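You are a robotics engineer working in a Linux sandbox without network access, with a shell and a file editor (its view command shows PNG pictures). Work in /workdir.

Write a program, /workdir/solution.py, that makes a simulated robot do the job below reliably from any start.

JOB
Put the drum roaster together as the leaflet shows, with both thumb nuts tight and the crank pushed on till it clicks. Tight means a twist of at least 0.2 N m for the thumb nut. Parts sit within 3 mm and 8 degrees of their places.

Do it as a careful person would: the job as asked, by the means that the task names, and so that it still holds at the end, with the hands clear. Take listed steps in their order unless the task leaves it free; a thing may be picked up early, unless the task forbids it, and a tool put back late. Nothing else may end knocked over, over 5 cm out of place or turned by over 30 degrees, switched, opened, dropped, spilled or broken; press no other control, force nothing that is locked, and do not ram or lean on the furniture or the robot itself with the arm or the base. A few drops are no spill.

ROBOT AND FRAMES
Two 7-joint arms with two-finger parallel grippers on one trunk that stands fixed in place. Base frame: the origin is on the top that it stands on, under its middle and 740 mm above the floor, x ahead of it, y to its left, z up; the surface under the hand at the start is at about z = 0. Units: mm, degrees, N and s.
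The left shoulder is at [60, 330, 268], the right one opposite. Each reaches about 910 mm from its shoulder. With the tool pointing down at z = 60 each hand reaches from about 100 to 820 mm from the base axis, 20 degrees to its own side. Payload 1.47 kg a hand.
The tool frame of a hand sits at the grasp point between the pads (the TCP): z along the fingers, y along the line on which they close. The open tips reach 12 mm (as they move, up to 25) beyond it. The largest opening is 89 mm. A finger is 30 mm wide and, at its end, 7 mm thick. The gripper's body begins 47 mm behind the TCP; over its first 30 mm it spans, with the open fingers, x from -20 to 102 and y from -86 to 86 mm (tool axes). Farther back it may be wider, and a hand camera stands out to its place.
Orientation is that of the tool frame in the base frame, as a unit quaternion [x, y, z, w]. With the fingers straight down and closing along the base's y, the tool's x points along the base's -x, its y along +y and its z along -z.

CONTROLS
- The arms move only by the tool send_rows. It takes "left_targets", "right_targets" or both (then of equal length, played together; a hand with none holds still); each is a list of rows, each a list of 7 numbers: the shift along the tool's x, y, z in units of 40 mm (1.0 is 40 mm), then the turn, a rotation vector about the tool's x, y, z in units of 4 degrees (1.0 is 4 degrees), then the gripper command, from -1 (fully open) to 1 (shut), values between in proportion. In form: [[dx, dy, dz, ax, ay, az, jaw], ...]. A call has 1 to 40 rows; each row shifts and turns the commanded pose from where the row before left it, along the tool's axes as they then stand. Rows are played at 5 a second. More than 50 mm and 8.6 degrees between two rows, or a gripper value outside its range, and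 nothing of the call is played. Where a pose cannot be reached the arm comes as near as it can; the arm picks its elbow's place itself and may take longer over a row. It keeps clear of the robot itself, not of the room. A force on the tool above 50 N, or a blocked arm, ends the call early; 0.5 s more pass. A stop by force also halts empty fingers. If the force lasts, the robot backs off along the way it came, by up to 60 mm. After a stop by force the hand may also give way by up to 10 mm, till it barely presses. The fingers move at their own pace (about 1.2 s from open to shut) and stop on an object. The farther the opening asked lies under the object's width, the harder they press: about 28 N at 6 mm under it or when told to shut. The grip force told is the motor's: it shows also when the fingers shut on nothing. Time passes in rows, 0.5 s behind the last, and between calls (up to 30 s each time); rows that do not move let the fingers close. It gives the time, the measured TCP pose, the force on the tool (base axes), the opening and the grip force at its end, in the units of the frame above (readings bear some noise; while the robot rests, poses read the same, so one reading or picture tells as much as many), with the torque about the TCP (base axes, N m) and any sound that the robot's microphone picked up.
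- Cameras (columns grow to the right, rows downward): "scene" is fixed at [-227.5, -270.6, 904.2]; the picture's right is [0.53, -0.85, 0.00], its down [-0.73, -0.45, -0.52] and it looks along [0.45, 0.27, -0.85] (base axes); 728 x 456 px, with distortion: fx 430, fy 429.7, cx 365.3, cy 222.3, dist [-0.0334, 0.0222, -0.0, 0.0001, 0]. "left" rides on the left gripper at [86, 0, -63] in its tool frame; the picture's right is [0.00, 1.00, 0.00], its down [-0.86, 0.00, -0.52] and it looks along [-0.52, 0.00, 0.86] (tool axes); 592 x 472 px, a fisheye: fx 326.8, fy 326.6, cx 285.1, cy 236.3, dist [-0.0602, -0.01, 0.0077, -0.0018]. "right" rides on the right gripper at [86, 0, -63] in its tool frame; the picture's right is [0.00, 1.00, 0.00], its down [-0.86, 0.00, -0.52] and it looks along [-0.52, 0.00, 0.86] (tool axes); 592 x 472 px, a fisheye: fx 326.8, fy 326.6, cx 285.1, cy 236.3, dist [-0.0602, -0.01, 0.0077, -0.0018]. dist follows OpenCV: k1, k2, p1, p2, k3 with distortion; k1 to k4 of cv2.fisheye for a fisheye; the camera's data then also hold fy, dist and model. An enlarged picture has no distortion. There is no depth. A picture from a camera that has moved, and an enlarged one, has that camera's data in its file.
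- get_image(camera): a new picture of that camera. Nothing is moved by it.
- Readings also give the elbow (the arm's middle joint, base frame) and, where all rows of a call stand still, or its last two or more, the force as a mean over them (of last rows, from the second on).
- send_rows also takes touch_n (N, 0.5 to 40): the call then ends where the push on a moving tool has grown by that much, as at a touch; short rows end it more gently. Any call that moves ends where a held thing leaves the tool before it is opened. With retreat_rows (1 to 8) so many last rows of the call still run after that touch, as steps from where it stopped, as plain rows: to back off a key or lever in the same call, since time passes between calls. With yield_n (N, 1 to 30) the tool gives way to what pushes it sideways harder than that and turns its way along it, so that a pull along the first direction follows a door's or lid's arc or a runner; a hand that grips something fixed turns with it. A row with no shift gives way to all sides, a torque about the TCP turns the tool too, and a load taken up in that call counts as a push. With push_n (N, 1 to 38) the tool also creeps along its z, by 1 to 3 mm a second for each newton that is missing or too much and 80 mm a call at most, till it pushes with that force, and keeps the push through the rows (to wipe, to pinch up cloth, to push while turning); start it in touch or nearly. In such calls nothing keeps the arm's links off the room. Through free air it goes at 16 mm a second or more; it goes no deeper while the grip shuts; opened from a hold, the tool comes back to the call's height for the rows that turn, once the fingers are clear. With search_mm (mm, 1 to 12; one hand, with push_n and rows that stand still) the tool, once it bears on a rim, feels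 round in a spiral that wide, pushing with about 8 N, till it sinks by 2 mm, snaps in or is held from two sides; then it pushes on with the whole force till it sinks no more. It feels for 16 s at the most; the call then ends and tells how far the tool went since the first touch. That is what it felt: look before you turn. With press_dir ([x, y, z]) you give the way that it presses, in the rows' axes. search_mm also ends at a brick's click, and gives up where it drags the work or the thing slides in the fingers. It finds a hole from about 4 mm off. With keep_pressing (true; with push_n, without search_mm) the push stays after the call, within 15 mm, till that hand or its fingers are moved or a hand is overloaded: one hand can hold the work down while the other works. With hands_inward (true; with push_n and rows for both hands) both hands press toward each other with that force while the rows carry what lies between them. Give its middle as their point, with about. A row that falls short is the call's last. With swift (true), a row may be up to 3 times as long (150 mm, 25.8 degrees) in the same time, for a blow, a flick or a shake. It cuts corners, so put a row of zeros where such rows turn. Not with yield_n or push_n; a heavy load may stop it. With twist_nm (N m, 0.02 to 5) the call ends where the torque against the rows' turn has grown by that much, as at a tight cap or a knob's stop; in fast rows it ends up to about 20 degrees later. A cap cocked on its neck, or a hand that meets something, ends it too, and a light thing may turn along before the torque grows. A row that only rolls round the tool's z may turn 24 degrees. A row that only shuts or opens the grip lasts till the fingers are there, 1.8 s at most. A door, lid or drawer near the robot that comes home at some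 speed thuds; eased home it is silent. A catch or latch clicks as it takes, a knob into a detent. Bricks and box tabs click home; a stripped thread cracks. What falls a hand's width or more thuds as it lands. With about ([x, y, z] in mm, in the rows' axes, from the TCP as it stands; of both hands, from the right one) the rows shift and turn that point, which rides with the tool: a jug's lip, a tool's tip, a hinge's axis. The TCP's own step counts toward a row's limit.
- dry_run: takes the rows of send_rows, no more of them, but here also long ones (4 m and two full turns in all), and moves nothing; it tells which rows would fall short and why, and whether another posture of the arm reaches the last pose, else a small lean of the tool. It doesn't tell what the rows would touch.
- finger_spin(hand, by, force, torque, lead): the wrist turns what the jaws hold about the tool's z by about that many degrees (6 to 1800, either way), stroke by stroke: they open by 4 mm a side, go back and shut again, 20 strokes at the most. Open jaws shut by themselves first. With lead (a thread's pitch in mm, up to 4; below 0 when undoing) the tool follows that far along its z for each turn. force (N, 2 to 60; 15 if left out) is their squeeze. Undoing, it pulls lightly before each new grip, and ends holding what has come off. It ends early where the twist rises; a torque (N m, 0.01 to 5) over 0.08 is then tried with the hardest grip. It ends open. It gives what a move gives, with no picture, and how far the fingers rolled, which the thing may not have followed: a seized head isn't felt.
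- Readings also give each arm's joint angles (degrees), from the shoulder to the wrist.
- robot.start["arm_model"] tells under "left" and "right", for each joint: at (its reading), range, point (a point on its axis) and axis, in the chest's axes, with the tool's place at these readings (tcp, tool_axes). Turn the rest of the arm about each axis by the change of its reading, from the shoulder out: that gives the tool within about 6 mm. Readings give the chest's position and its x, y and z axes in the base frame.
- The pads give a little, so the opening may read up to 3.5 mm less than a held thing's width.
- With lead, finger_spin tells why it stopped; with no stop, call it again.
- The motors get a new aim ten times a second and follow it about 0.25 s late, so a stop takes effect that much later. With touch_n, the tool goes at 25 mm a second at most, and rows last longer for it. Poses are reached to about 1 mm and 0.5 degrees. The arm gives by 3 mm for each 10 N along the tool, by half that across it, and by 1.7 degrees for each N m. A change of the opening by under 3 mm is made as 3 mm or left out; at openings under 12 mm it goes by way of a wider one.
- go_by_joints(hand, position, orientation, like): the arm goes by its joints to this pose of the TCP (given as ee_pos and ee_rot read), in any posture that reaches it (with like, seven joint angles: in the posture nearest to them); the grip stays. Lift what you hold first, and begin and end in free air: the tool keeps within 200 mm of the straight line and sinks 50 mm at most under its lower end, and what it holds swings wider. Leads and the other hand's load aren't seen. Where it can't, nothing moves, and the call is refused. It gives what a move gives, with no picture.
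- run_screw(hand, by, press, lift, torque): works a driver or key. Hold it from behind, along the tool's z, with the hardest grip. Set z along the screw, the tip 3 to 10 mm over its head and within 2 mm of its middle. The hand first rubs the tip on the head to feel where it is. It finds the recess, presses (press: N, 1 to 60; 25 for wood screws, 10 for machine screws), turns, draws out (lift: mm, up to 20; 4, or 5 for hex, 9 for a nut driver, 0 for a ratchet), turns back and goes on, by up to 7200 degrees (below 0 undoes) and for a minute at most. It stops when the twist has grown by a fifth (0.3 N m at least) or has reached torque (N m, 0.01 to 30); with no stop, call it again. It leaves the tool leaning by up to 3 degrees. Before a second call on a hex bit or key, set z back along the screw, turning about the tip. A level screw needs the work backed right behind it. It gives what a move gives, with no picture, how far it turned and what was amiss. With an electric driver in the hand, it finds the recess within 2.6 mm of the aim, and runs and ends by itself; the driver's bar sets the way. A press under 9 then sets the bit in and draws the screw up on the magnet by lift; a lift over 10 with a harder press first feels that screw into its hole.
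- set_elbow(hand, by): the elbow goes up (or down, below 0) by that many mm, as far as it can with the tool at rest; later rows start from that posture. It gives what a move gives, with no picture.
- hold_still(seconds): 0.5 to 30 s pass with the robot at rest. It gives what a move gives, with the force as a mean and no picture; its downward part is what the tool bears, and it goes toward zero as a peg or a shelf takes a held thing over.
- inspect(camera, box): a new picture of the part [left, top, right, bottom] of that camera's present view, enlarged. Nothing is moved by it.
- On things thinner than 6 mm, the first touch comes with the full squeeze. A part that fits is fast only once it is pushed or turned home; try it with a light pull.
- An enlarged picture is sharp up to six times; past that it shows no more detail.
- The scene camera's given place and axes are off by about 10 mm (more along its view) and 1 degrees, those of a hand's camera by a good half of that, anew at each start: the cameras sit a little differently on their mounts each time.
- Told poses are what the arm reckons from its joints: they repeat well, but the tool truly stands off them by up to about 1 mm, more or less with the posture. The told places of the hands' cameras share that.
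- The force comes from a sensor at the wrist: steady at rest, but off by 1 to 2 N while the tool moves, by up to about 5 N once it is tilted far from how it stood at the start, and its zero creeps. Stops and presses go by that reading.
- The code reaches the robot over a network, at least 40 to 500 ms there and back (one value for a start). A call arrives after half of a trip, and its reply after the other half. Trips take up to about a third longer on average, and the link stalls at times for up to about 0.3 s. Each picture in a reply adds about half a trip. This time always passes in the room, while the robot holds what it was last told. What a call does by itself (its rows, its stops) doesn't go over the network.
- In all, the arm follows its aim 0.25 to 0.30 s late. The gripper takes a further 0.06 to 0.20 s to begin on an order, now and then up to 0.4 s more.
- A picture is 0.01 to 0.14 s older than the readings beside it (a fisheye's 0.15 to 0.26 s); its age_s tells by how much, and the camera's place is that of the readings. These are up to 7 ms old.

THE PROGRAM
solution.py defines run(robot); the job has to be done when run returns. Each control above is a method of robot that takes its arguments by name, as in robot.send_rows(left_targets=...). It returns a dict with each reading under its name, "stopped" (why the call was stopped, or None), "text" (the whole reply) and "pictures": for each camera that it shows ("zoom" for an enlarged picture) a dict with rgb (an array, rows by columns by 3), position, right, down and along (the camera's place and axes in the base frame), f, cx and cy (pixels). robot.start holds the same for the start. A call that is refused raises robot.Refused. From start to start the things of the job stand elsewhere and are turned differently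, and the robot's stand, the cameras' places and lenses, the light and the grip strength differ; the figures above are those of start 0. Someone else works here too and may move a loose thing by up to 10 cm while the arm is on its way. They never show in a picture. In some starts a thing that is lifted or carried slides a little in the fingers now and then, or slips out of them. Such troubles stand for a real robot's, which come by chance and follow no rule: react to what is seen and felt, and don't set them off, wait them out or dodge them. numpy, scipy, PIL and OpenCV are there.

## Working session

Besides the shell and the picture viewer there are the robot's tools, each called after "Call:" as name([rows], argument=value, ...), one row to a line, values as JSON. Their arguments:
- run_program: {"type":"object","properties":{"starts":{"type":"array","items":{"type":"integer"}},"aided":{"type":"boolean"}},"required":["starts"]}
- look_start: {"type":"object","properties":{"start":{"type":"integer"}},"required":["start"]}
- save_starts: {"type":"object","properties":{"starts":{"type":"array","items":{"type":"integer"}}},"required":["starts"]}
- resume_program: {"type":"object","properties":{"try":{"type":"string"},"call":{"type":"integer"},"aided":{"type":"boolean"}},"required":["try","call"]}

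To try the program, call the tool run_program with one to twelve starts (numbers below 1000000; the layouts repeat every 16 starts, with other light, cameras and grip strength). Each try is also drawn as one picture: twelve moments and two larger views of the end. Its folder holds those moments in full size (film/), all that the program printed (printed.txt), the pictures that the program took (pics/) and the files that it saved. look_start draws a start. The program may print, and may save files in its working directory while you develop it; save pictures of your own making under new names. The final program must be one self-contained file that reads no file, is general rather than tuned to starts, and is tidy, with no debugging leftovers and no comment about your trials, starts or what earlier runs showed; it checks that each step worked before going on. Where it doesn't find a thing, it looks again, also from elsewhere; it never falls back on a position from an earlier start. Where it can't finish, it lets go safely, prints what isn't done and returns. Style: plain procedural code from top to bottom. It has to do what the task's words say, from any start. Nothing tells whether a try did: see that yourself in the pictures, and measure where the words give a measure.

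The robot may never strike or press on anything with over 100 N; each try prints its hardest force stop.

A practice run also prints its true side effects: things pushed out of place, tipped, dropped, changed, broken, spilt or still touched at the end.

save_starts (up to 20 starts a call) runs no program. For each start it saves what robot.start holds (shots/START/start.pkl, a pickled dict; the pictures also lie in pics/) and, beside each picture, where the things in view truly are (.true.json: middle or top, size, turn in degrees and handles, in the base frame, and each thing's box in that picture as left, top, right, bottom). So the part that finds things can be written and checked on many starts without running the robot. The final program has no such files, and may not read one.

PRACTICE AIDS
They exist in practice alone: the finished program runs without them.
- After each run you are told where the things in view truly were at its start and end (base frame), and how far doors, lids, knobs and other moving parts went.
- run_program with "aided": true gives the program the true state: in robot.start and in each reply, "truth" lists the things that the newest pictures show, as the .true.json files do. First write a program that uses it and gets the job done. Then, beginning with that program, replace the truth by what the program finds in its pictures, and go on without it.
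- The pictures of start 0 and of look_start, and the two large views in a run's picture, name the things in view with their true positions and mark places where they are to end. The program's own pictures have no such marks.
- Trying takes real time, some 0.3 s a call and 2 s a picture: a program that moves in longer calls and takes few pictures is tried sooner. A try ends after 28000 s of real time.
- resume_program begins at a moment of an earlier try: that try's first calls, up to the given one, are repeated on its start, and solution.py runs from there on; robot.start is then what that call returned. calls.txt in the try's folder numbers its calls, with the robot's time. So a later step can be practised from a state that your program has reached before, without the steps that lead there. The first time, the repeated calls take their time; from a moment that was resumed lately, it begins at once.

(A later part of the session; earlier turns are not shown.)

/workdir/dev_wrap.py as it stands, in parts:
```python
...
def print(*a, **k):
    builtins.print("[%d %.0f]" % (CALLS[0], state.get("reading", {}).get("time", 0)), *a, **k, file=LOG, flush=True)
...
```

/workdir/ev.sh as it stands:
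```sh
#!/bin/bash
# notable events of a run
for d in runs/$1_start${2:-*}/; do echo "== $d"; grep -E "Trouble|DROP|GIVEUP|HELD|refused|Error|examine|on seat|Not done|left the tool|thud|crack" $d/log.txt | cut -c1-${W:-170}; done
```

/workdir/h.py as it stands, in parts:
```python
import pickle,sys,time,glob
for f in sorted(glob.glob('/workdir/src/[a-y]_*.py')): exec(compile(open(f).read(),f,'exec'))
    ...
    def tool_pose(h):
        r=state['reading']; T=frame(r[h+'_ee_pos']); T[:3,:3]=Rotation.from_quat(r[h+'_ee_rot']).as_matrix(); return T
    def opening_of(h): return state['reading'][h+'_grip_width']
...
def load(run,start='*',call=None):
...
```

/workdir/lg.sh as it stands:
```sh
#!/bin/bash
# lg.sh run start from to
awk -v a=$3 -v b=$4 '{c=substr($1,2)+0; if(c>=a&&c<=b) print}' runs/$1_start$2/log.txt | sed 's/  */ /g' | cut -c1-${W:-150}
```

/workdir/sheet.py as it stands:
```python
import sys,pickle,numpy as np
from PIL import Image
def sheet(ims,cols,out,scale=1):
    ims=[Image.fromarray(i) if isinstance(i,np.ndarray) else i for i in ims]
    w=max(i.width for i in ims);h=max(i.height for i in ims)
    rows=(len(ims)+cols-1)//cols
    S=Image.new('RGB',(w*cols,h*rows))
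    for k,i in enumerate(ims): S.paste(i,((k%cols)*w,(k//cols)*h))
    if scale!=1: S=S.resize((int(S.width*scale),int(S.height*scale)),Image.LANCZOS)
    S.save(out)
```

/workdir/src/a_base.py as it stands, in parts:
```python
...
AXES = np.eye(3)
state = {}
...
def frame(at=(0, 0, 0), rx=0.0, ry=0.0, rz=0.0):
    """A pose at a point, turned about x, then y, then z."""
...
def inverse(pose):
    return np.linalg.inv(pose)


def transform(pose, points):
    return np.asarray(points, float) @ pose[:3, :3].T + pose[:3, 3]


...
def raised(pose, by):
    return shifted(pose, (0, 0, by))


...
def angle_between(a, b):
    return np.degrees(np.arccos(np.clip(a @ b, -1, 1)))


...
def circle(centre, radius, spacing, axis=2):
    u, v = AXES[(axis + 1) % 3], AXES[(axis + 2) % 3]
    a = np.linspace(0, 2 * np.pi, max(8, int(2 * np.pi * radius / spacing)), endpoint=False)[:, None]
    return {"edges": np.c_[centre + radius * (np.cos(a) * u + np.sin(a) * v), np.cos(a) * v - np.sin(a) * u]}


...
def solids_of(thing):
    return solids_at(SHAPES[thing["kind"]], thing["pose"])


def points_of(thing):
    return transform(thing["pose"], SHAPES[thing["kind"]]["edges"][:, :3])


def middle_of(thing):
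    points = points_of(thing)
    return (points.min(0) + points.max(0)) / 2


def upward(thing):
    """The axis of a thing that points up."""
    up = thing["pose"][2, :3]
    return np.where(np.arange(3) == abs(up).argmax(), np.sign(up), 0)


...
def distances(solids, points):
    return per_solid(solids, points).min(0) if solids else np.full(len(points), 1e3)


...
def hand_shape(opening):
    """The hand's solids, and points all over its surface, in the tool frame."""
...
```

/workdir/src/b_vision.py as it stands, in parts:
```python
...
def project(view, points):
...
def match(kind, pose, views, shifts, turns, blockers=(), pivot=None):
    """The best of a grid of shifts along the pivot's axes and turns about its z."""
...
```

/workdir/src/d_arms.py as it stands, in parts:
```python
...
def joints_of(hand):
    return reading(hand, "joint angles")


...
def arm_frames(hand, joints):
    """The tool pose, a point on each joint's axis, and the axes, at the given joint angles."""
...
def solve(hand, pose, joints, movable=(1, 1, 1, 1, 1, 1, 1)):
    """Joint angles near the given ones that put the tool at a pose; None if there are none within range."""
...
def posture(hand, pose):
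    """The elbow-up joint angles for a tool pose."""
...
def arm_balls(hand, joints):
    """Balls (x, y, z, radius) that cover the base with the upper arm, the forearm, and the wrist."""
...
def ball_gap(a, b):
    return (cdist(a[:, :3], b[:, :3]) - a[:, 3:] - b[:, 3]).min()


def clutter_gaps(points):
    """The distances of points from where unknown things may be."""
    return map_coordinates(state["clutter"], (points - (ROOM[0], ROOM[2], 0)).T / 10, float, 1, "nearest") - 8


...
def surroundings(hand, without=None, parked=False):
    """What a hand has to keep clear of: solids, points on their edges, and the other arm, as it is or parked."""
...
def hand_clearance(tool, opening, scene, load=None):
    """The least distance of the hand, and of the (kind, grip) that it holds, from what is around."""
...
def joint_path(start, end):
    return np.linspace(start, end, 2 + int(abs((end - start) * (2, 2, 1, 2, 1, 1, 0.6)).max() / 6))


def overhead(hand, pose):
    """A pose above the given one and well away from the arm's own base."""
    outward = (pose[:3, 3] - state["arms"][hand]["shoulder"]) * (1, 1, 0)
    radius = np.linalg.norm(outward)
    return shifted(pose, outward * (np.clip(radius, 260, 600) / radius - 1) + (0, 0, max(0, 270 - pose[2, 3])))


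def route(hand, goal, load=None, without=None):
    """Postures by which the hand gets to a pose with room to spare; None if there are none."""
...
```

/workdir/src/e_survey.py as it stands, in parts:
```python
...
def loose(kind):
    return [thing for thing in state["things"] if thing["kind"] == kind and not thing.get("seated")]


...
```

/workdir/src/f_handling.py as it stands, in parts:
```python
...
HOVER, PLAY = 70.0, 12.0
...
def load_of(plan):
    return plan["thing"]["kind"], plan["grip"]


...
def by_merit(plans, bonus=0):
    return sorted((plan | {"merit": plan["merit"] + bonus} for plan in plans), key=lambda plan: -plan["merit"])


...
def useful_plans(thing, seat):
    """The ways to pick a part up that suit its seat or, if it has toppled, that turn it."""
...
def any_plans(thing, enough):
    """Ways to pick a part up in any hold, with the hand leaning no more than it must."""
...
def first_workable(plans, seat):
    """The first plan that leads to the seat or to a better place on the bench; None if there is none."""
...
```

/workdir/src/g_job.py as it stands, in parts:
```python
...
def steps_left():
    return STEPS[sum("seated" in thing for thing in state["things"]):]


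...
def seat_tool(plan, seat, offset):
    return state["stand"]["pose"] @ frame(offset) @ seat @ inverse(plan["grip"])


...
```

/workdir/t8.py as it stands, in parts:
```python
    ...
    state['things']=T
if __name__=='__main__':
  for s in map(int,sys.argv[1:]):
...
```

```bash
cd /workdir && cat > t10.py <<'P'
exec(open('h.py').read())
def case(run,s,call,kind):
    V=load(run,s,call)
    class R: Refused=KeyError
    state['robot']=R
    S=state['stand']['pose']
    seat=steps_left()[0][1]
    for th in loose(kind):
        t=time.time()
        u=useful_plans(th,seat); t1=time.time(); a=any_plans(th,9); t2=time.time()
        print(s,call,kind,'at',transform(inverse(S),middle_of(th)).round(),middle_of(th).round(),'up',upward(th),'tilt',round(angle_between(th['pose'][:3,:3]@upward(th),AXES[2])),'useful',[round(p['merit']) for p in u[:5]],'any',[round(p['merit']) for p in a[:6]],'%.0f %.0f s'%(t1-t,t2-t1),'clutter',clutter_gaps(middle_of(th)[None]), 'near',[(o['kind'],round(distances(solids_of(o),points_of(th)).min())) for o in state['things'] if o is not th and distances(solids_of(o),points_of(th)).min()<60],'wall',distances(state['walls'],points_of(th)).min().round())
        t=time.time()
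        p=first_workable(by_merit(u[:5]+a[:6]),seat); print('   ->',p and (p['hand'],round(p['merit'])),'%.0f s'%(time.time()-t))
    return V
if __name__=='__main__':
    for c in [(24,37,116,'pan'),(24,37,186,'burner'),(24,39,588,'nut'),(24,42,612,'nut'),(24,45,630,'nut'),(24,37,1024,'nut'),(24,42,268,'screen')]:
        print(os.popen(f"grep -E 'SNAP|no room' runs/024_start{c[1]}/log.txt | grep -B1 -m9 -E '^.{c[2]} .*no room'").read().replace('\n',' | ')) if 0 else None
        case(*c)
P
sed -i 's/^import pickle,sys,time,glob/import pickle,sys,time,glob,os/' h.py; grep -B2 "no room" runs/024_start*/log.txt | cut -c1-140 | grep -v "^--" | head -40
```

```text
runs/024_start37/log.txt-[116 206] examine pan [324. -22.  15.] [0. 0. 1.] 4 364
runs/024_start37/log.txt-[116 206] SNAP
runs/024_start37/log.txt:[116 206] Trouble: there is no room to grasp the pan.
runs/024_start37/log.txt-[131 254]   recognise pan 90 0.34 -5
runs/024_start37/log.txt-[131 254] examine pan [324. -22.  15.] [0. 0. 1.] 4 391
runs/024_start37/log.txt:[131 254] Trouble: there is no room to grasp the pan.
runs/024_start37/log.txt-[186 370] examine burner [ 68. -67.  21.] [1. 0. 0.] 0 140
runs/024_start37/log.txt-[186 370] SNAP
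runs/024_start37/log.txt:[186 370] Trouble: there is no room to grasp the burner.
runs/024_start37/log.txt-[211 422]   recognise burner 90 0.61 111
runs/024_start37/log.txt-[211 422] examine burner [ 66. -68.  20.] [1. 0. 0.] 0 137
runs/024_start37/log.txt:[211 422] Trouble: there is no room to grasp the burner.
runs/024_start37/log.txt-[1024 2158] examine nut [ 464. -174.    7.] [ 0.  0. -1.] 0 114
runs/024_start37/log.txt-[1024 2158] SNAP
runs/024_start37/log.txt:[1024 2158] Trouble: there is no room to grasp the nut.
runs/024_start39/log.txt-[588 1395]   inspect nut [-0.03  0.06  0.79 -0.08  0.3  -0.  ] 0.79
runs/024_start39/log.txt-[588 1395] SNAP
runs/024_start39/log.txt:[588 1395] Trouble: there is no room to grasp the nut.
runs/024_start39/log.txt-[618 1462]   recognise nut 90 0.95 13
runs/024_start39/log.txt-[618 1462] examine nut [ 533. -161.   25.] [1. 0. 0.] 0 29
runs/024_start39/log.txt:[618 1462] Trouble: there is no room to grasp the nut.
runs/024_start42/log.txt-[268 496] later nut 9 None
runs/024_start42/log.txt-[268 496] later crank 9 None
runs/024_start42/log.txt:[268 496] Trouble: there is no room to grasp the screen.
runs/024_start42/log.txt-[283 550]   recognise screen 90 0.74 91
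runs/024_start42/log.txt-[283 550] examine screen [408. -25.  18.] [0. 1. 0.] 2 172
runs/024_start42/log.txt:[283 550] Trouble: there is no room to grasp the screen.
runs/024_start42/log.txt-[612 1356]   recognise nut 90 0.31 -10
runs/024_start42/log.txt-[612 1356] examine nut [ 402. -227.   12.] [1. 0. 0.] 0 91
runs/024_start42/log.txt:[612 1356] Trouble: there is no room to grasp the nut.
runs/024_start45/log.txt-[630 1285]   inspect nut [ 0.08  1.03  0.55  0.2   0.18 -0.  ] 0.79
runs/024_start45/log.txt-[630 1285] SNAP
runs/024_start45/log.txt:[630 1285] Trouble: there is no room to grasp the nut.
runs/024_start45/log.txt-[645 1314]   recognise nut 90 0.35 11
runs/024_start45/log.txt-[645 1314] examine nut [497. 195.   7.] [ 0.  0. -1.] 0 99
runs/024_start45/log.txt:[645 1314] Trouble: there is no room to grasp the nut.
runs/024_start45/log.txt-[674 1369]   recognise nut 90 0.33 6
runs/024_start45/log.txt-[674 1369] examine nut [498. 194.   7.] [ 0.  0. -1.] 0 83
runs/024_start45/log.txt:[674 1369] Trouble: there is no room to grasp the nut.
```

```bash
cd /workdir && timeout 560 python t10.py
```

```text
(no output)
```

```bash
cd /workdir && (timeout 200 python -u t10.py 2>&1 | head -30); uptime; free -m; ps aux --sort=-%cpu | head -5 | cut -c1-160
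```

```text
 02:14:11 up  5:21,  0 users,  load average: 0.56, 0.26, 0.31
               total        used        free      shared  buff/cache   available
Mem:            3984         418        2951          13         849        3566
Swap:              0           0           0
USER       PID %CPU %MEM    VSZ   RSS TTY      STAT START   TIME COMMAND
root         1  0.4  0.3  66144 13676 ?        S<Ll Jan03   1:36 /process_api --firecracker-init --addr 0.0.0.0:2024 --max-ws-buffer-size 32768 --block-local-co
root      9029  0.3  0.0      0     0 ?        I    Jan03   0:39 [kdamond.0]
root        51  0.3  0.0      0     0 ?        S    Jan03   1:02 [kswapd0]
```

```bash
cd /workdir && sed -i "s/^    seat=steps_left/    if state['last seen']['kind']==kind and not loose(kind): state['things'].append(state['last seen'])\n    seat=steps_left/" t10.py && timeout 560 python -u t10.py
```

```text
37 116 pan at [11. -0. 12.] [325. -23.  18.] up [0. 0. 1.] tilt 4 useful [] any [] 0 3 s clutter [242.] near [('stand', -1), ('drum', 39), ('cap', 48)] wall 351.0
   -> None 0 s
37 186 burner at [  55. -260.   15.] [ 66. -67.  21.] up [1. 0. 0.] tilt 0 useful [] any [] 0 0 s clutter [242.] near [] wall 550.0
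   -> None 0 s
39 588 nut at [137. 190.  11.] [ 525. -333.   18.] up [1. 0. 0.] tilt 3 useful [] any [] 0 0 s clutter [207.39] near [('leaflet', -11)] wall 186.0
   -> None 0 s
42 612 nut at [191.  66.   5.] [ 402. -227.   12.] up [1. 0. 0.] tilt 0 useful [] any [] 0 0 s clutter [215.4] near [('leaflet', 6)] wall 300.0
   -> None 0 s
45 630 nut at [-188.  137.    2.] [497. 195.   7.] up [ 0.  0. -1.] tilt 0 useful [] any [] 1 2 s clutter [206.48] near [('leaflet', 1)] wall 230.0
   -> None 0 s
37 1024 nut at [163. 138.   1.] [ 464. -174.    7.] up [ 0.  0. -1.] tilt 0 useful [] any [] 1 2 s clutter [237.81] near [('stand', 55), ('leaflet', 2)] wall 231.0
   -> None 0 s
42 268 screen at [-9. 68. 14.] [408. -26.  21.] up [0. 1. 0.] tilt 2 useful [] any [] 0 0 s clutter [242.] near [('stand', -2), ('leaflet', 4), ('pan', 0), ('burner', 1), ('ring', 9)] wall 253.0
   -> None 0 s
```

```bash
cd /workdir && python - <<'P'
exec(open('h.py').read())
ims=[]
for s,c in [(37,116),(37,186),(39,618),(42,612),(45,645),(37,1024),(42,283)]:
    V=load(24,s,c)
    w=[v for v in V if v['call']<=c and v.get('model')=='fisheye'][-1]
    th=state['last seen']
    im=w['rgb'].copy(); u=project(w,middle_of(th)[None])[0]; cv2.circle(im,(int(u[0]),int(u[1])),25,(255,0,0),1); cv2.putText(im,f'{s} {c}',(5,25),0,.8,(255,255,0),2); ims.append(im)
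sheet(ims,3,'v/a.png',0.9)
P
```

```text
(no output)
```

View /workdir/v/a.png

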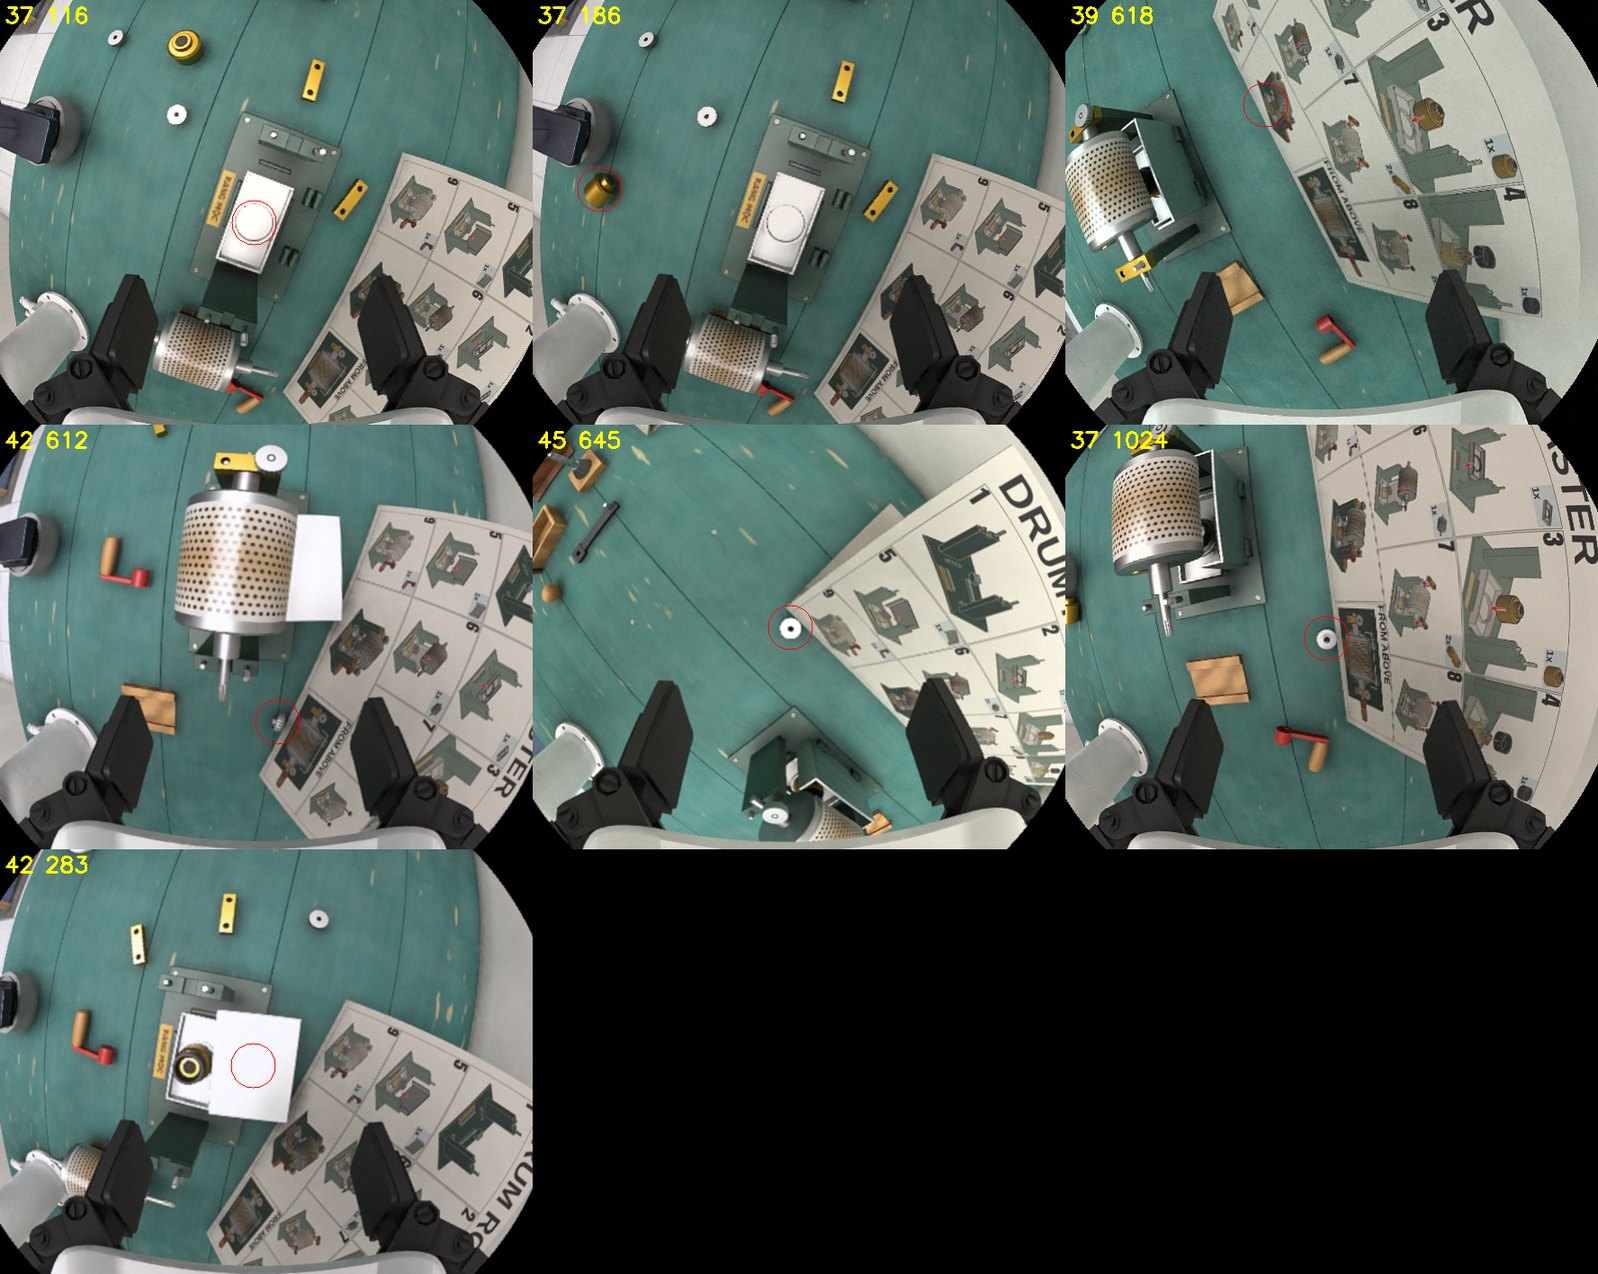

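```bash
cd /workdir && python - <<'P'
exec(open('h.py').read())
ims=[]
for s,a,b in [(40,355,372),(45,397,414),(42,326,350)]:
    V=load(24,s,b)
    for w in [v for v in V if a<v['call']<=b][:4]:
        im=cv2.resize(w['rgb'],(592,472)); cv2.putText(im,f"{s} {w['call']}",(5,25),0,.8,(255,255,0),2); ims.append(im)
sheet(ims,4,'v/a.png',0.75)
P
W=150 ./ev.sh 024 42 | awk '{c=substr($1,2)+0; if(c>=320&&c<=445) print}'; grep -E "TRUTH.*cap|\]  *cap" runs/024_start42/log.txt | awk '{c=substr($1,2)+0; if(c>=320&&c<=445) print}' | cut -c1-120 | head -40
```

```text
[326 638] DROP cap 63
[327 640]    . send r 3  [339.4, 50.6, 212.6] F [0.0, 0.3, -0.1] T [-0.05, -0.02, 0.01] w 65.5   heard: thud
[328 642] Trouble: dropped.
[342 668] on seat cap [-0.38 -0.11 -0.73  0.54  0.31  0.3 ] 0.19
[361 705] examine cap [112. 298.   8.] [0. 0. 1.] 0 -47
[361 705] Trouble: the cap is nowhere to be seen.
[404 787] examine cap [113. 297.   8.] [1. 0. 0.] 0 -48
[404 787] Trouble: the cap is nowhere to be seen.
[423 829] examine cap [112. 298.   8.] [1. 0. 0.] 0 -50
[423 829] Trouble: the cap is nowhere to be seen.
[442 871] examine cap [112. 297.   8.] [ 0. -1.  0.] 0 -50
[442 871] Trouble: the cap is nowhere to be seen.
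[442 871] GIVEUP cap [([341.0, 51.0, 132.0], 0), ([195.0, 182.0, 8.0], 90)]
[327 640] TRUTH bearing cap [195.0, 182.0, 8.0] -156.0 90
[349 681]     cap 90 [105.3 299.7   7.8 119.  -16.2 119. ] 0.78 0.25
[349 681]     cap 90 [129.5 244.7  26.8 -86.7 -28.6  28.6] 0.88 0.15
[349 681]     cap 90 [ 101.7  240.1   26.7   -3.6  125.6 -125.6] 0.88 0.08
[349 681]     cap 90 [ 79.  232.   26.9 -89.8   7.3  -7.3] 0.78 0.18
[349 681]     cap 90 [ 139.2  273.3   26.8  -32.6  108.2 -108.2] 0.73 0.09
[349 681]     cap 90 [344.7 152.8  26.8 -72.4  64.2 -64.2] 0.7 0.2
[361 705] cap left 54 8 False
[382 748] TRUTH bearing cap [341.0, 51.0, 132.0] 89.0 0
[392 766]     cap 90 [106.1 299.    7.9 119.8 -14.8 119.8] 0.75 0.24
[392 766]     cap 90 [143.9 282.5  26.8 -69.   69.7 -69.7] 0.86 0.11
[392 766]     cap 90 [153.8 271.5  26.9 -83.4 -39.9  39.9] 0.74 0.09
[411 805]     cap 90 [105.  299.4   7.8 118.9 -16.3 118.9] 0.77 0.25
[411 805]     cap 90 [ 103.1  245.4   26.8  -16.   119.1 -119.1] 0.8 0.17
[411 805]     cap 90 [156.  286.   26.8 -70.6 -67.2  67.2] 0.8 0.11
[411 805]     cap 90 [ 79.6 232.   26.8 -89.8   6.8  -6.8] 0.79 0.15
[411 805]     cap 90 [ 142.9  281.4   26.8  -42.2  100.5 -100.5] 0.71 0.1
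[430 847]     cap 90 [105.4 298.4   7.9 119.2 -15.8 119.2] 0.78 0.26
[430 847]     cap 90 [108.1 232.   26.8 -88.9 -16.2  16.2] 0.88 0.16
[430 847]     cap 90 [ 117.7  250.8   26.8  -35.5  106.  -106. ] 0.82 0.17
[430 847]     cap 90 [ 78.6 231.6  26.9 -89.8   7.5  -7.4] 0.79 0.18
[430 847]     cap 90 [157.1 280.4  26.8 -70.7 -67.   67. ] 0.73 0.09
[430 847]     cap 90 [138.6 253.7  26.7 -82.7 -42.1  42.1] 0.72 0.12
```

View /workdir/v/a.png

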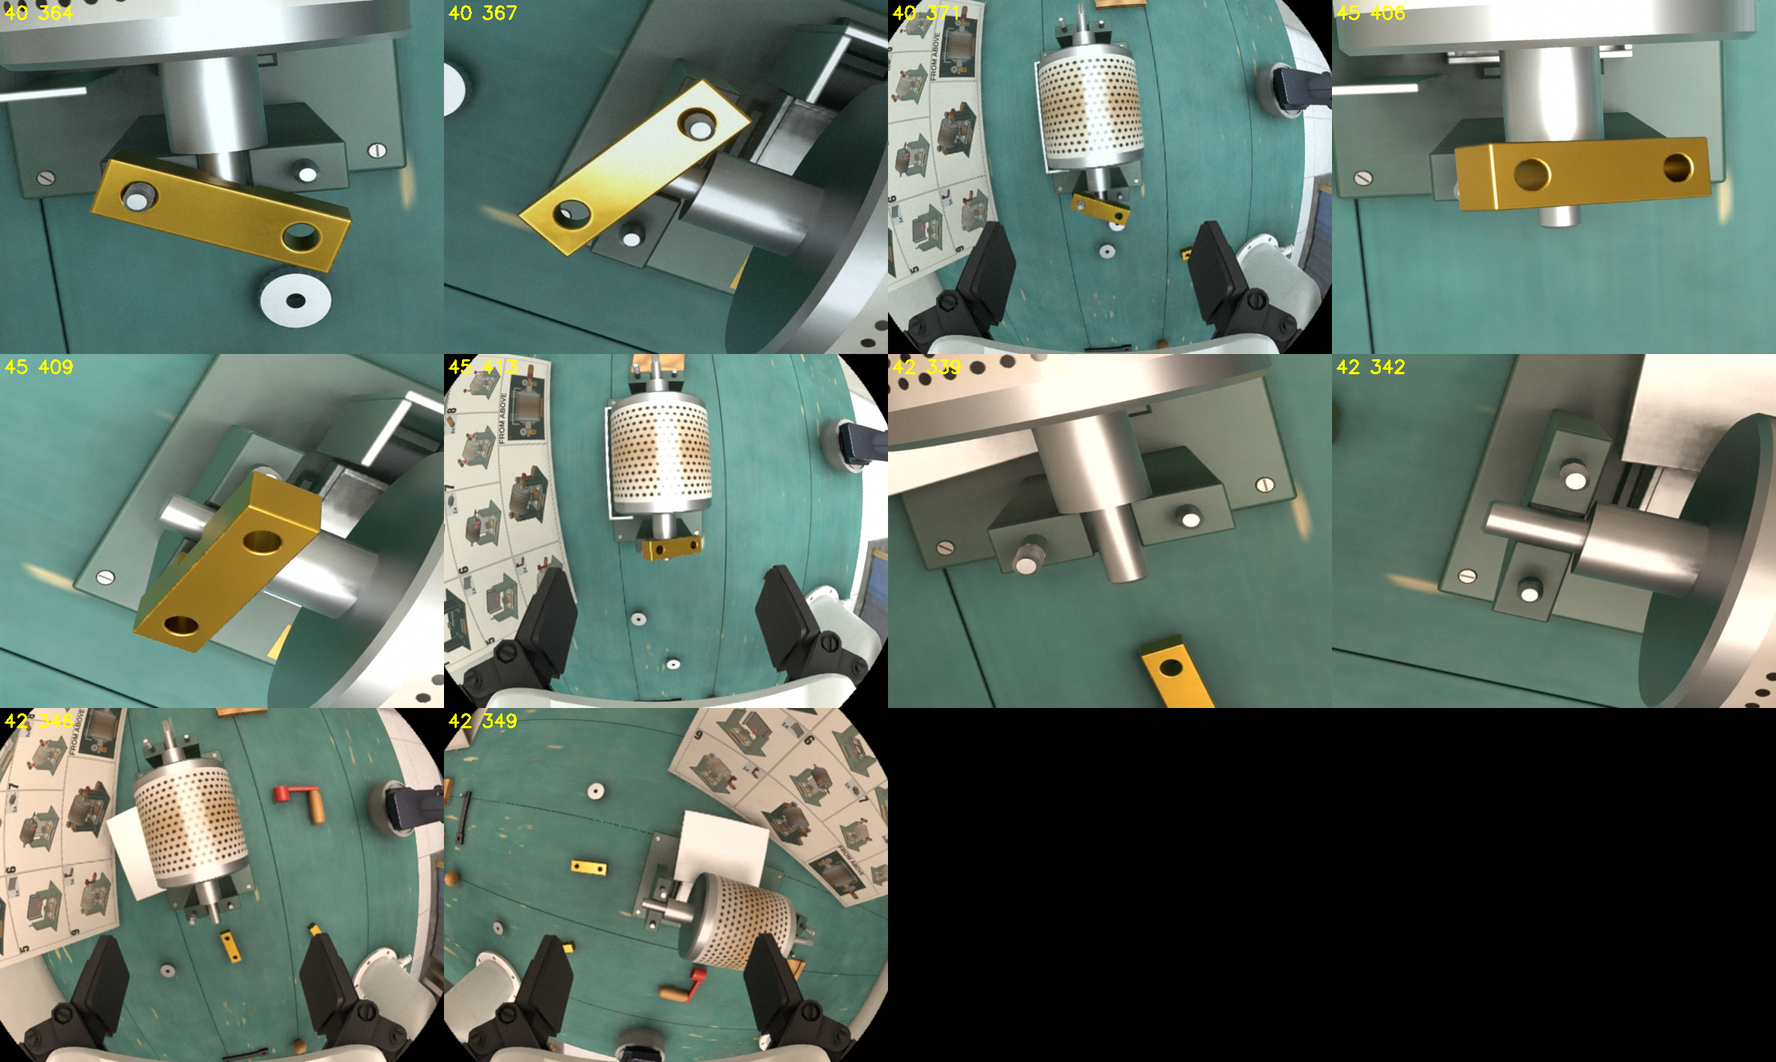

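```bash
cd /workdir && W=330 ./lg.sh 024 42 731 737; grep -h -B3 "no free way" runs/02[234]_start*/log.txt | sed 's/  */ /g' | cut -c1-150 | head -70
```

```text
[731 1601] . send l 13 {'touch_n': 6} [336.6, -159.6, 142.4] F [0.6, -4.3, -1.9] T [-0.15, 0.03, -0.15] w 21.5 
[731 1601] felt [ 0.55 -0.9 -0.09]
[732 1601] grip crank [ 0.14 -0.03 -0.01 0.11 -0.14 -0.38] 0.75 [ 0.2 -0.1 -0. 0.1 -0.2 -0.4] 0.75
[732 1601] seated [ 0.42 -0.94 0.1 ]
[733 1607] TRUTH roasting drum [337.0, -42.0, 128.0] 178.0 88
[733 1607] . send l 23 {'touch_n': 22} [333.0, -155.9, 147.8] F [0.5, -25.2, -2.5] T [-0.51, 0.05, -0.07] w 21.5 heard: snap
[733 1607] pushed [-2.7 -4.32 4.8 ]
[734 1609] TRUTH roaster crank [326.0, -164.0, 100.0] 179.0 90
[734 1609] . send l 3 [334.3, -156.2, 148.2] F [2.5, 0.5, 1.6] T [-0.08, 0.03, -0.03] w 26.3 
[735 1611] . send l 6 [336.8, -141.7, 192.2] F [0.6, 0.2, 0.2] T [-0.02, 0.08, -0.02] w 25.9 
[735 1611] Trouble: the left hand did not get through: out of reach.
[735 1611] SNAP
[736 1613] . send l 5 [336.8, -141.7, 192.1] F [0.6, 0.4, 0.2] T [-0.04, 0.09, -0.01] w 25.9 
[737 1615] . send l 3 [336.8, -141.7, 192.1] F [0.5, 0.4, 0.1] T [-0.04, 0.07, -0.01] w 31.1 
[298 458] held roasting drum [-75. -0. 19.4 90. ] [ 321. -201. 122.]
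[298 458] . send l 7 [246.3, -193.0, 141.1] F [0.4, -0.6, -4.0] T [0.13, 0.34, -0.01] w 21.8 
[299 458] grip drum [-0.55 -0.04 0.01 -0. -0.33 -0.32] 0.75 [-0.6 -0. 0. -0. -0.3 -0.3] 0.75
[299 458] Trouble: no free way for the left hand.
--
[64 98] SNAP
[64 98] pan left 50 4 False
[65 130] . send l 3 [274.4, 400.9, 303.1] F [-0.1, -0.3, -0.2] T [0.02, -0.03, 0.01] w 62.1 
[65 130] Trouble: no free way for the left hand.
--
[436 799] ! go_by_joints refused it found no way there; nothing moved [167.64347045199753, 172.35162261960616, 167.63663518551647] [77.888124964608, 1
[437 800] . send r 3 [164.6, 169.7, 137.8] F [0.1, 0.4, -1.2] T [-0.06, 0.01, 0.01] w 2.8 right hand out of reach, approached as far as the arm can: r
[437 800] Trouble: the right hand did not get through: out of reach.
[437 800] Trouble: no free way for the right hand.
[437 800] Trouble: no free way for the right hand.
--
[506 982] . send r 4 [151.4, 133.2, 32.8] F [-0.1, 0.1, -0.8] T [-0.05, -0.05, 0.0] w 54.0 
[507 984] . send r 7 [150.7, 134.5, 93.8] F [0.0, 0.0, -0.8] T [-0.04, -0.04, 0.0] w 54.0 
[508 984] grip cap [-0.24 0.14 -0.11 -0.07 0.18 0.41] 0.86 [-0.5 0.4 -0.1 -0. 0.2 0.5] 0.87
[508 984] Trouble: no free way for the right hand.
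--
[666 1300] . go_b l 0 [328.6, 598.9, 398.4] F [0.5, 0.5, 0.5] T [-0.08, 0.06, 0.0] w 88.4 [-43 -18 -2 107 0 91 0] [-45 -17 0 107 0 91 0]
[667 1301] . send l 2 [328.9, 598.6, 398.2] F [0.5, 0.5, 0.2] T [-0.08, 0.07, 0.0] w 88.4 
[668 1303] . send r 3 [427.1, -428.1, 397.9] F [0.1, 0.2, -0.1] T [-0.07, -0.02, 0.01] w 65.6 
[668 1303] Trouble: no free way for the right hand.
--
[1112 2343] held roaster crank [ 5.8 -26.6 16.6 87. ] [143. 75. 80.]
[1112 2343] . send r 7 [150.1, 49.1, 97.2] F [-1.0, -0.3, -1.0] T [-0.04, -0.21, -0.01] w 21.6 
[1113 2343] grip crank [ 0.21 -0.26 0.02 0.18 -0.03 0.19] 0.87 [ 0.3 -0.3 -0. 0.1 -0. 0.2] 0.87
[1113 2343] Trouble: no free way for the right hand.
--
[131 281] . go_b r 0 [328.5, -599.5, 397.9] F [0.0, -0.1, -0.1] T [0.0, 0.01, 0.0] w 88.7 [-43 -17 -2 107 0 91 1] [-45 -17 0 107 0 91 0]
[132 282] . send r 2 [328.9, -599.0, 397.8] F [-0.1, 0.1, 0.0] T [-0.01, 0.0, -0.01] w 88.7 
[133 284] . send l 3 [328.7, 598.1, 397.8] F [0.2, 0.0, 0.2] T [0.0, 0.05, 0.01] w 46.8 
[133 284] Trouble: no free way for the left hand.
--
[1054 2567] . send r 4 [97.0, 96.6, 35.0] F [-2.7, 0.9, -0.4] T [-0.02, -0.19, 0.34] w 26.0 
[1055 2569] . send r 7 [143.1, 135.1, 60.9] F [-2.6, 0.8, -0.4] T [-0.02, -0.2, 0.33] w 26.0 
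[1056 2569] grip nut [ 0.17 0.02 0.25 -0.01 -0.04 -0.68] 0.74 [ 0.2 -0. 0.3 -0. -0.1 -1.1] 0.74
[1056 2569] Trouble: no free way for the right hand.
--
[678 1501] held roaster crank [-18.1 18.6 30.4 80. ] [ 289. -148. 81.]
[678 1501] . send l 7 [254.3, -152.7, 100.3] F [0.1, 0.7, -0.6] T [-0.11, 0.02, -0.06] w 20.7 
[679 1501] grip crank [-0.36 -0.12 0.19 0.21 -0.21 0.32] 0.54 [-1.4 0.4 -0.3 0. -0.3 8. ] 0.48
[679 1501] Trouble: no free way for the left hand.
--
[154 282] . send r 4 [294.2, -18.6, 53.9] F [0.5, 0.0, -1.0] T [-0.04, 0.08, -0.02] w 2.9 
[155 284] . send r 7 [279.7, -10.5, 113.6] F [0.6, 0.0, -1.2] T [-0.04, 0.09, -0.02] w 2.9 
[156 284] grip pan [ 0.25 0.35 0.51 0.31 -0.33 -0.01] 0.59 [ 0. 0.8 0.4 0.1 -0.4 -0. ] 0.58
[156 284] Trouble: no free way for the right hand.
--
[451 768] . send r 4 [169.8, 225.0, 38.7] F [0.3, -0.3, -1.4] T [0.04, 0.04, -0.02] w 15.8 
[452 770] . send r 7 [185.2, 215.4, 98.0] F [0.3, -0.5, -1.7] T [0.07, 0.06, -0.04] w 15.8 
[453 770] grip cap [-0.22 -0.08 -0. 0.08 0.1 -0.23] 0.8 [-0.9 0.6 0. 0. -0.1 0.1] 0.81
[453 770] Trouble: no free way for the right hand.
--
[489 831] . go_b l 0 [328.3, 598.5, 398.0] F [0.2, -0.7, -0.4] T [0.11, 0.04, 0.0] w 20.9 [-43 -17 -2 107 0 91 0] [-45 -17 0 107 0 91 0]
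[490 832] . send l 2 [328.4, 598.4, 397.9] F [0.3, -0.1, -0.6] T [0.03, 0.05, 0.0] w 20.9 
[491 833] . send r 3 [426.7, -428.6, 397.9] F [0.2, -0.1, -0.5] T [0.02, 0.02, -0.01] w 65.9 
[491 833] Trouble: no free way for the right hand.
--
[798 1605] SNAP
[798 1605] crank left 22 14 False
[799 1607] . send l 3 [236.0, -178.5, 81.0] F [-0.3, -0.5, -0.4] T [0.09, 0.0, -0.06] w 34.6 
[799 1607] Trouble: no free way for the left hand.
```

```bash
cd /workdir && W=250 ./lg.sh 024 42 722 730 | grep -v TRUTH; grep -h -B12 "left hand did not get through: out of reach" runs/024_start{37,45}/log.txt | grep -E "go_b|snap|pushed|send l 6" | sed 's/  */ /g' | cut -c1-250; python - <<'P'
exec(open('h.py').read())
V=load(24,42,735); print(joints_of('left'),joints_of('right'),state['arms']['left']['range'].T, state['reading']['text'][-600:])
P
```

```text
[722 1584] grip crank [ 0.39 0.45 -0.02 0.12 -0.19 -0.35] 0.69 [ 0.3 0.6 0. 0.3 -0.1 -0.4] 0.7
[723 1587] . go_b l 0 [182.5, -137.8, 270.1] F [0.3, 0.5, -0.3] T [-0.08, 0.04, -0.03] w 21.5 [ 72 -1 3 112 1 66 132] [ 74 -1 1 112 1 66 132]
[724 1589] . go_b l 0 [336.0, -192.1, 193.0] F [0.2, 0.5, -0.2] T [-0.06, 0.02, 0.0] w 21.5 [ 62 25 0 90 0 65 151] [ 62 25 0 90 0 65 151]
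[725 1591] . send l 2 [336.9, -191.4, 192.9] F [0.3, 0.5, -0.3] T [-0.05, 0.04, -0.01] w 21.5 
[726 1591] grip crank [-0.71 0.15 -0.47 0.26 -0.05 -0.43] 0.67 [-1.1 0.6 -0.4 0.5 0.2 -0.5] 0.68
[726 1591] stand [-0.06 -0.03 -0.11 -0. -0. 0.01] 0.55
[727 1594] . send l 6 [336.8, -191.7, 141.8] F [0.2, 0.6, -0.4] T [-0.08, 0.03, -0.02] w 21.5 
[728 1594] grip crank [0.41 0.06 0.6 0.26 0.4 0.27] 0.68 [ 0.5 -0. 0.6 0.2 0.3 0.4] 0.68
[728 1594] stand [-0.33 0.06 -0.13 -0. -0. 0.01] 0.62
[729 1596] . send l 3 [337.5, -179.5, 142.1] F [0.5, 0.5, -0.2] T [-0.06, 0.05, -0.02] w 21.5 
[730 1597] . send l 3 [336.8, -180.5, 143.0] F [0.4, 0.4, -0.4] T [-0.04, 0.04, -0.02] w 21.5 
[1151 2408] . send l 23 {'touch_n': 22} [322.5, -133.5, 147.4] F [1.2, -26.2, -2.5] T [-0.5, 0.05, -0.12] w 21.6 heard: snap
[1151 2408] pushed [-2.65 -3.96 5.02]
[1153 2412] . send l 6 [325.9, -119.4, 191.9] F [0.5, 0.0, 0.1] T [-0.01, 0.08, -0.01] w 26.0 
[822 1648] . send l 23 {'touch_n': 22} [333.2, -101.8, 145.8] F [-0.7, -25.0, -2.7] T [-0.41, -0.1, -0.07] w 21.6 heard: snap
[822 1648] pushed [-3. -1.22 3.88]
[824 1652] . send l 6 [335.4, -88.4, 190.6] F [-0.4, -0.2, 0.0] T [0.05, -0.07, -0.01] w 25.9 
[ 60.6  15.6  -0.9 103.4  -0.2  60.  149.1] [-32.4 -17.5   1.8 106.7   0.7  90.7  -0.8] [[-175. -116. -175.   -3. -175.  -95. -175.]
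 [ 175.  118.  175.  181.  175.  178.  175.]] rce: 0.1
left_joint angles: [60.6, 15.6, -0.9, 103.4, -0.2, 60.0, 149.1]
left_elbow: [124.0, 218.0, 536.0]
right_ee_pos: [389.0, -520.2, 398.4]
right_ee_rot: [0.966, -0.257, 0.001, -0.002]
right_wrist_force: [0.7, 0.1, 0.5]
right_mean force: [1.07, 0.07, 0.26]
right_torque: [-0.02, 0.08, 0.01]
right_grip_width: 88.8
right_grip_force: 0.0
right_joint angles: [-32.4, -17.5, 1.8, 106.7, 0.7, 90.7, -0.8]
right_elbow: [28.9, -308.0, 563.0]
left joints allow a turn about the tool's z of: [360.0, -30.0]
chest position: [-0.1, 0.0, 268.0]
chest axes: [[1.0, 0.0, 0.0], [0.0, 1.0, 0.0], [0.0, 0.0, 1.0]]
```

```bash
cd /workdir && cat > t11.py <<'P'
exec(open('h.py').read())
import re
cases=[]
for f in sorted(glob.glob('runs/02[2-9]_start*/log.txt')):
    for l in open(f):
        m=re.match(r'\[(\d+) .*no free way for the (\w+)',l)
        if m: cases.append((int(f[5:8]),int(f.split('start')[1].split('/')[0]),int(m[1]),m[2]))
def parts(hand,q,opening,scene,load):
    upper, fore, wrist = arm_balls(hand, q); balls = np.r_[upper[upper[:, 2] > 200], fore, wrist]
    T=arm_frames(hand, q)[0]; skin = transform(T, hand_shape(round(opening))["skin"][::3]); skin = np.c_[skin, np.zeros(len(skin))]
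    return dict(hand=hand_clearance(T,opening,scene,load),solid=(distances(scene["solids"], balls[:, :3])-balls[:,3]).min(),clut=(clutter_gaps(balls[:, :3])-balls[:,3]).min(),oth=ball_gap(np.r_[balls, skin], scene["balls"]),own=ball_gap(np.r_[wrist, skin], upper) - 8)
for r,s,c,hand in sorted(set(cases)):
    load(r,s,c); plan=state['plan']; ld=wo=None
    if plan and plan.get('held'):
        kind,_,entry,height=steps_left()[0]; ld,wo=load_of(plan),plan['thing']
        goal=raised(plan['place'],3)@inverse(plan['grip'])@frame((0,0,-HOVER)) if 'place' in plan else seat_tool(plan,plan['seat'],((entry+14)*(kind=='crank'),0,height)) if 'seat' in plan else None
    else: goal=state['tried'][-1][1]@frame((0,0,-HOVER)) if state.get('tried') else None
    if goal is None: continue
    t=time.time(); ro=route(hand,goal,ld,wo); t=time.time()-t
    scene=surroundings(hand,wo); here=joints_of(hand); there=posture(hand,goal); op=opening_of(hand)
    print(r,s,c,hand,ld and ld[0],'route',ro and len(ro),'%.1fs'%t,here.round(),there if there is None else there.round())
    if ro is None and there is not None:
        rise, fall = (solve(hand, overhead(hand, pose), q) for pose, q in ((tool_pose(hand), here), (goal, there)))
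        st=[q for q in (here,rise,fall,there) if q is not None]
        print('    rise/fall',rise is not None,fall is not None,[ '%s %.0f'%min(parts(hand,q,op,scene,ld).items(),key=lambda i:i[1]) for q in st],'legs',['%s %.0f'%min([i for q in joint_path(a,b) for i in parts(hand,q,op,scene,ld).items()],key=lambda i:i[1]) for a,b in zip(st,st[1:])])
P
python t11.py
```

```text
22 32 299 left drum route None 0.5s [  66.   21.    5.  104.   -2.   55. -114.] [ 42. -14.   0. 131.   0.  63. 125.]
    rise/fall True True ['oth 22', 'oth -2', 'hand 51', 'hand 32'] legs ['oth -4', 'oth -2', 'hand 32']
22 34 65 left None route None 0.7s [-24. -66.  -0. 154.   6.  78. -25.] [ 80.  14.   0. 123.   0.  43. -60.]
    rise/fall True True ['solid 81', 'solid 81', 'oth -22', 'oth 3'] legs ['solid 81', 'oth -22', 'oth -45']
23 43 437 right screen route None 0.1s [ 58.  15.  21. 115.  -6.  51. 139.] [ 34.  -2.   0. 126.   0.  56. 118.]
    rise/fall True True ['oth 6', 'oth -4', 'hand 23', 'hand 13'] legs ['oth -6', 'oth -4', 'hand 13']
24 37 508 right cap route None 0.4s [ 76.  12.   4. 126.  -1.  42. -38.] [ 57.   3.   0. 115.   0.  62. -34.]
    rise/fall True True ['oth 16', 'oth -35', 'hand 72', 'hand 27'] legs ['oth -38', 'oth -35', 'hand 27']
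24 37 668 right None route None 0.7s [-13. -18.  -2. 107.  -1.  91.   0.] [ 73.  21.   0. 120. -50.  34. -79.]
    rise/fall True True ['solid 81', 'solid 81', 'oth 15', 'oth 12'] legs ['solid 81', 'oth 15', 'oth 6']
24 37 1113 right crank route None 0.9s [ 67.  -3.  11. 144.  -5.  38.  52.] [ 31. -29.   0. 150.  -0.  59. 121.]
    rise/fall True True ['solid 6', 'solid -0', 'hand 65', 'hand 34'] legs ['solid -0', 'solid -0', 'hand 34']
24 39 133 left None route None 1.1s [-44. -18.  -1. 107.  -0.  90.   0.] [  69.   33.    0.  111.  107.   34. -136.]
    rise/fall True True ['solid 81', 'solid 81', 'oth -8', 'hand 9'] legs ['solid 81', 'oth -8', 'oth -8']
24 40 1056 right None route 1 0.4s [  64.    7.    0.  126.   35.   67. -132.] [ 67.  12.   0. 127.  33.  58.  45.]
24 42 679 left crank route None 0.3s [  74.   16.    0.  122.  -32.   40. -116.] [66. 31.  0. 96. 14. 74. 27.]
    rise/fall True True ['hand 8', 'oth 22', 'oth 53', 'hand 20'] legs ['hand -1', 'oth 16', 'hand 20']
24 45 156 right pan route None 0.1s [ 57.  -4.   5. 142. -21.  45. -70.] [ 76.  10.   0. 124.   5.  60.  16.]
    rise/fall True True ['hand 6', 'solid 60', 'solid 44', 'hand 41'] legs ['hand 1', 'solid 44', 'oth 36']
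24 45 453 right cap route None 0.4s [ 71.  24.   2. 109.  20.  45.  90.] [  76.   14.    0.  128.  -10.   24. -156.]
    rise/fall True True ['oth 20', 'hand 11', 'oth 12', 'oth 19'] legs ['oth -0', 'oth -43', 'oth 6']
24 45 491 right None route None 0.8s [-14. -17.  -0. 107.  -0.  91.  -0.] [ 72.  13.   0. 125.   0.  42. -32.]
    rise/fall True True ['solid 33', 'solid 33', 'oth 14', 'hand 34'] legs ['solid 33', 'oth 14', 'oth 4']
24 45 799 left None route None 0.3s [  46.   69.   42.   48.  -14.  110. -142.] [ 75.  13.   0. 124.  -6.  43. -50.]
    rise/fall False True ['solid 38', 'oth 4', 'hand 22'] legs ['oth -44', 'oth -13']
```

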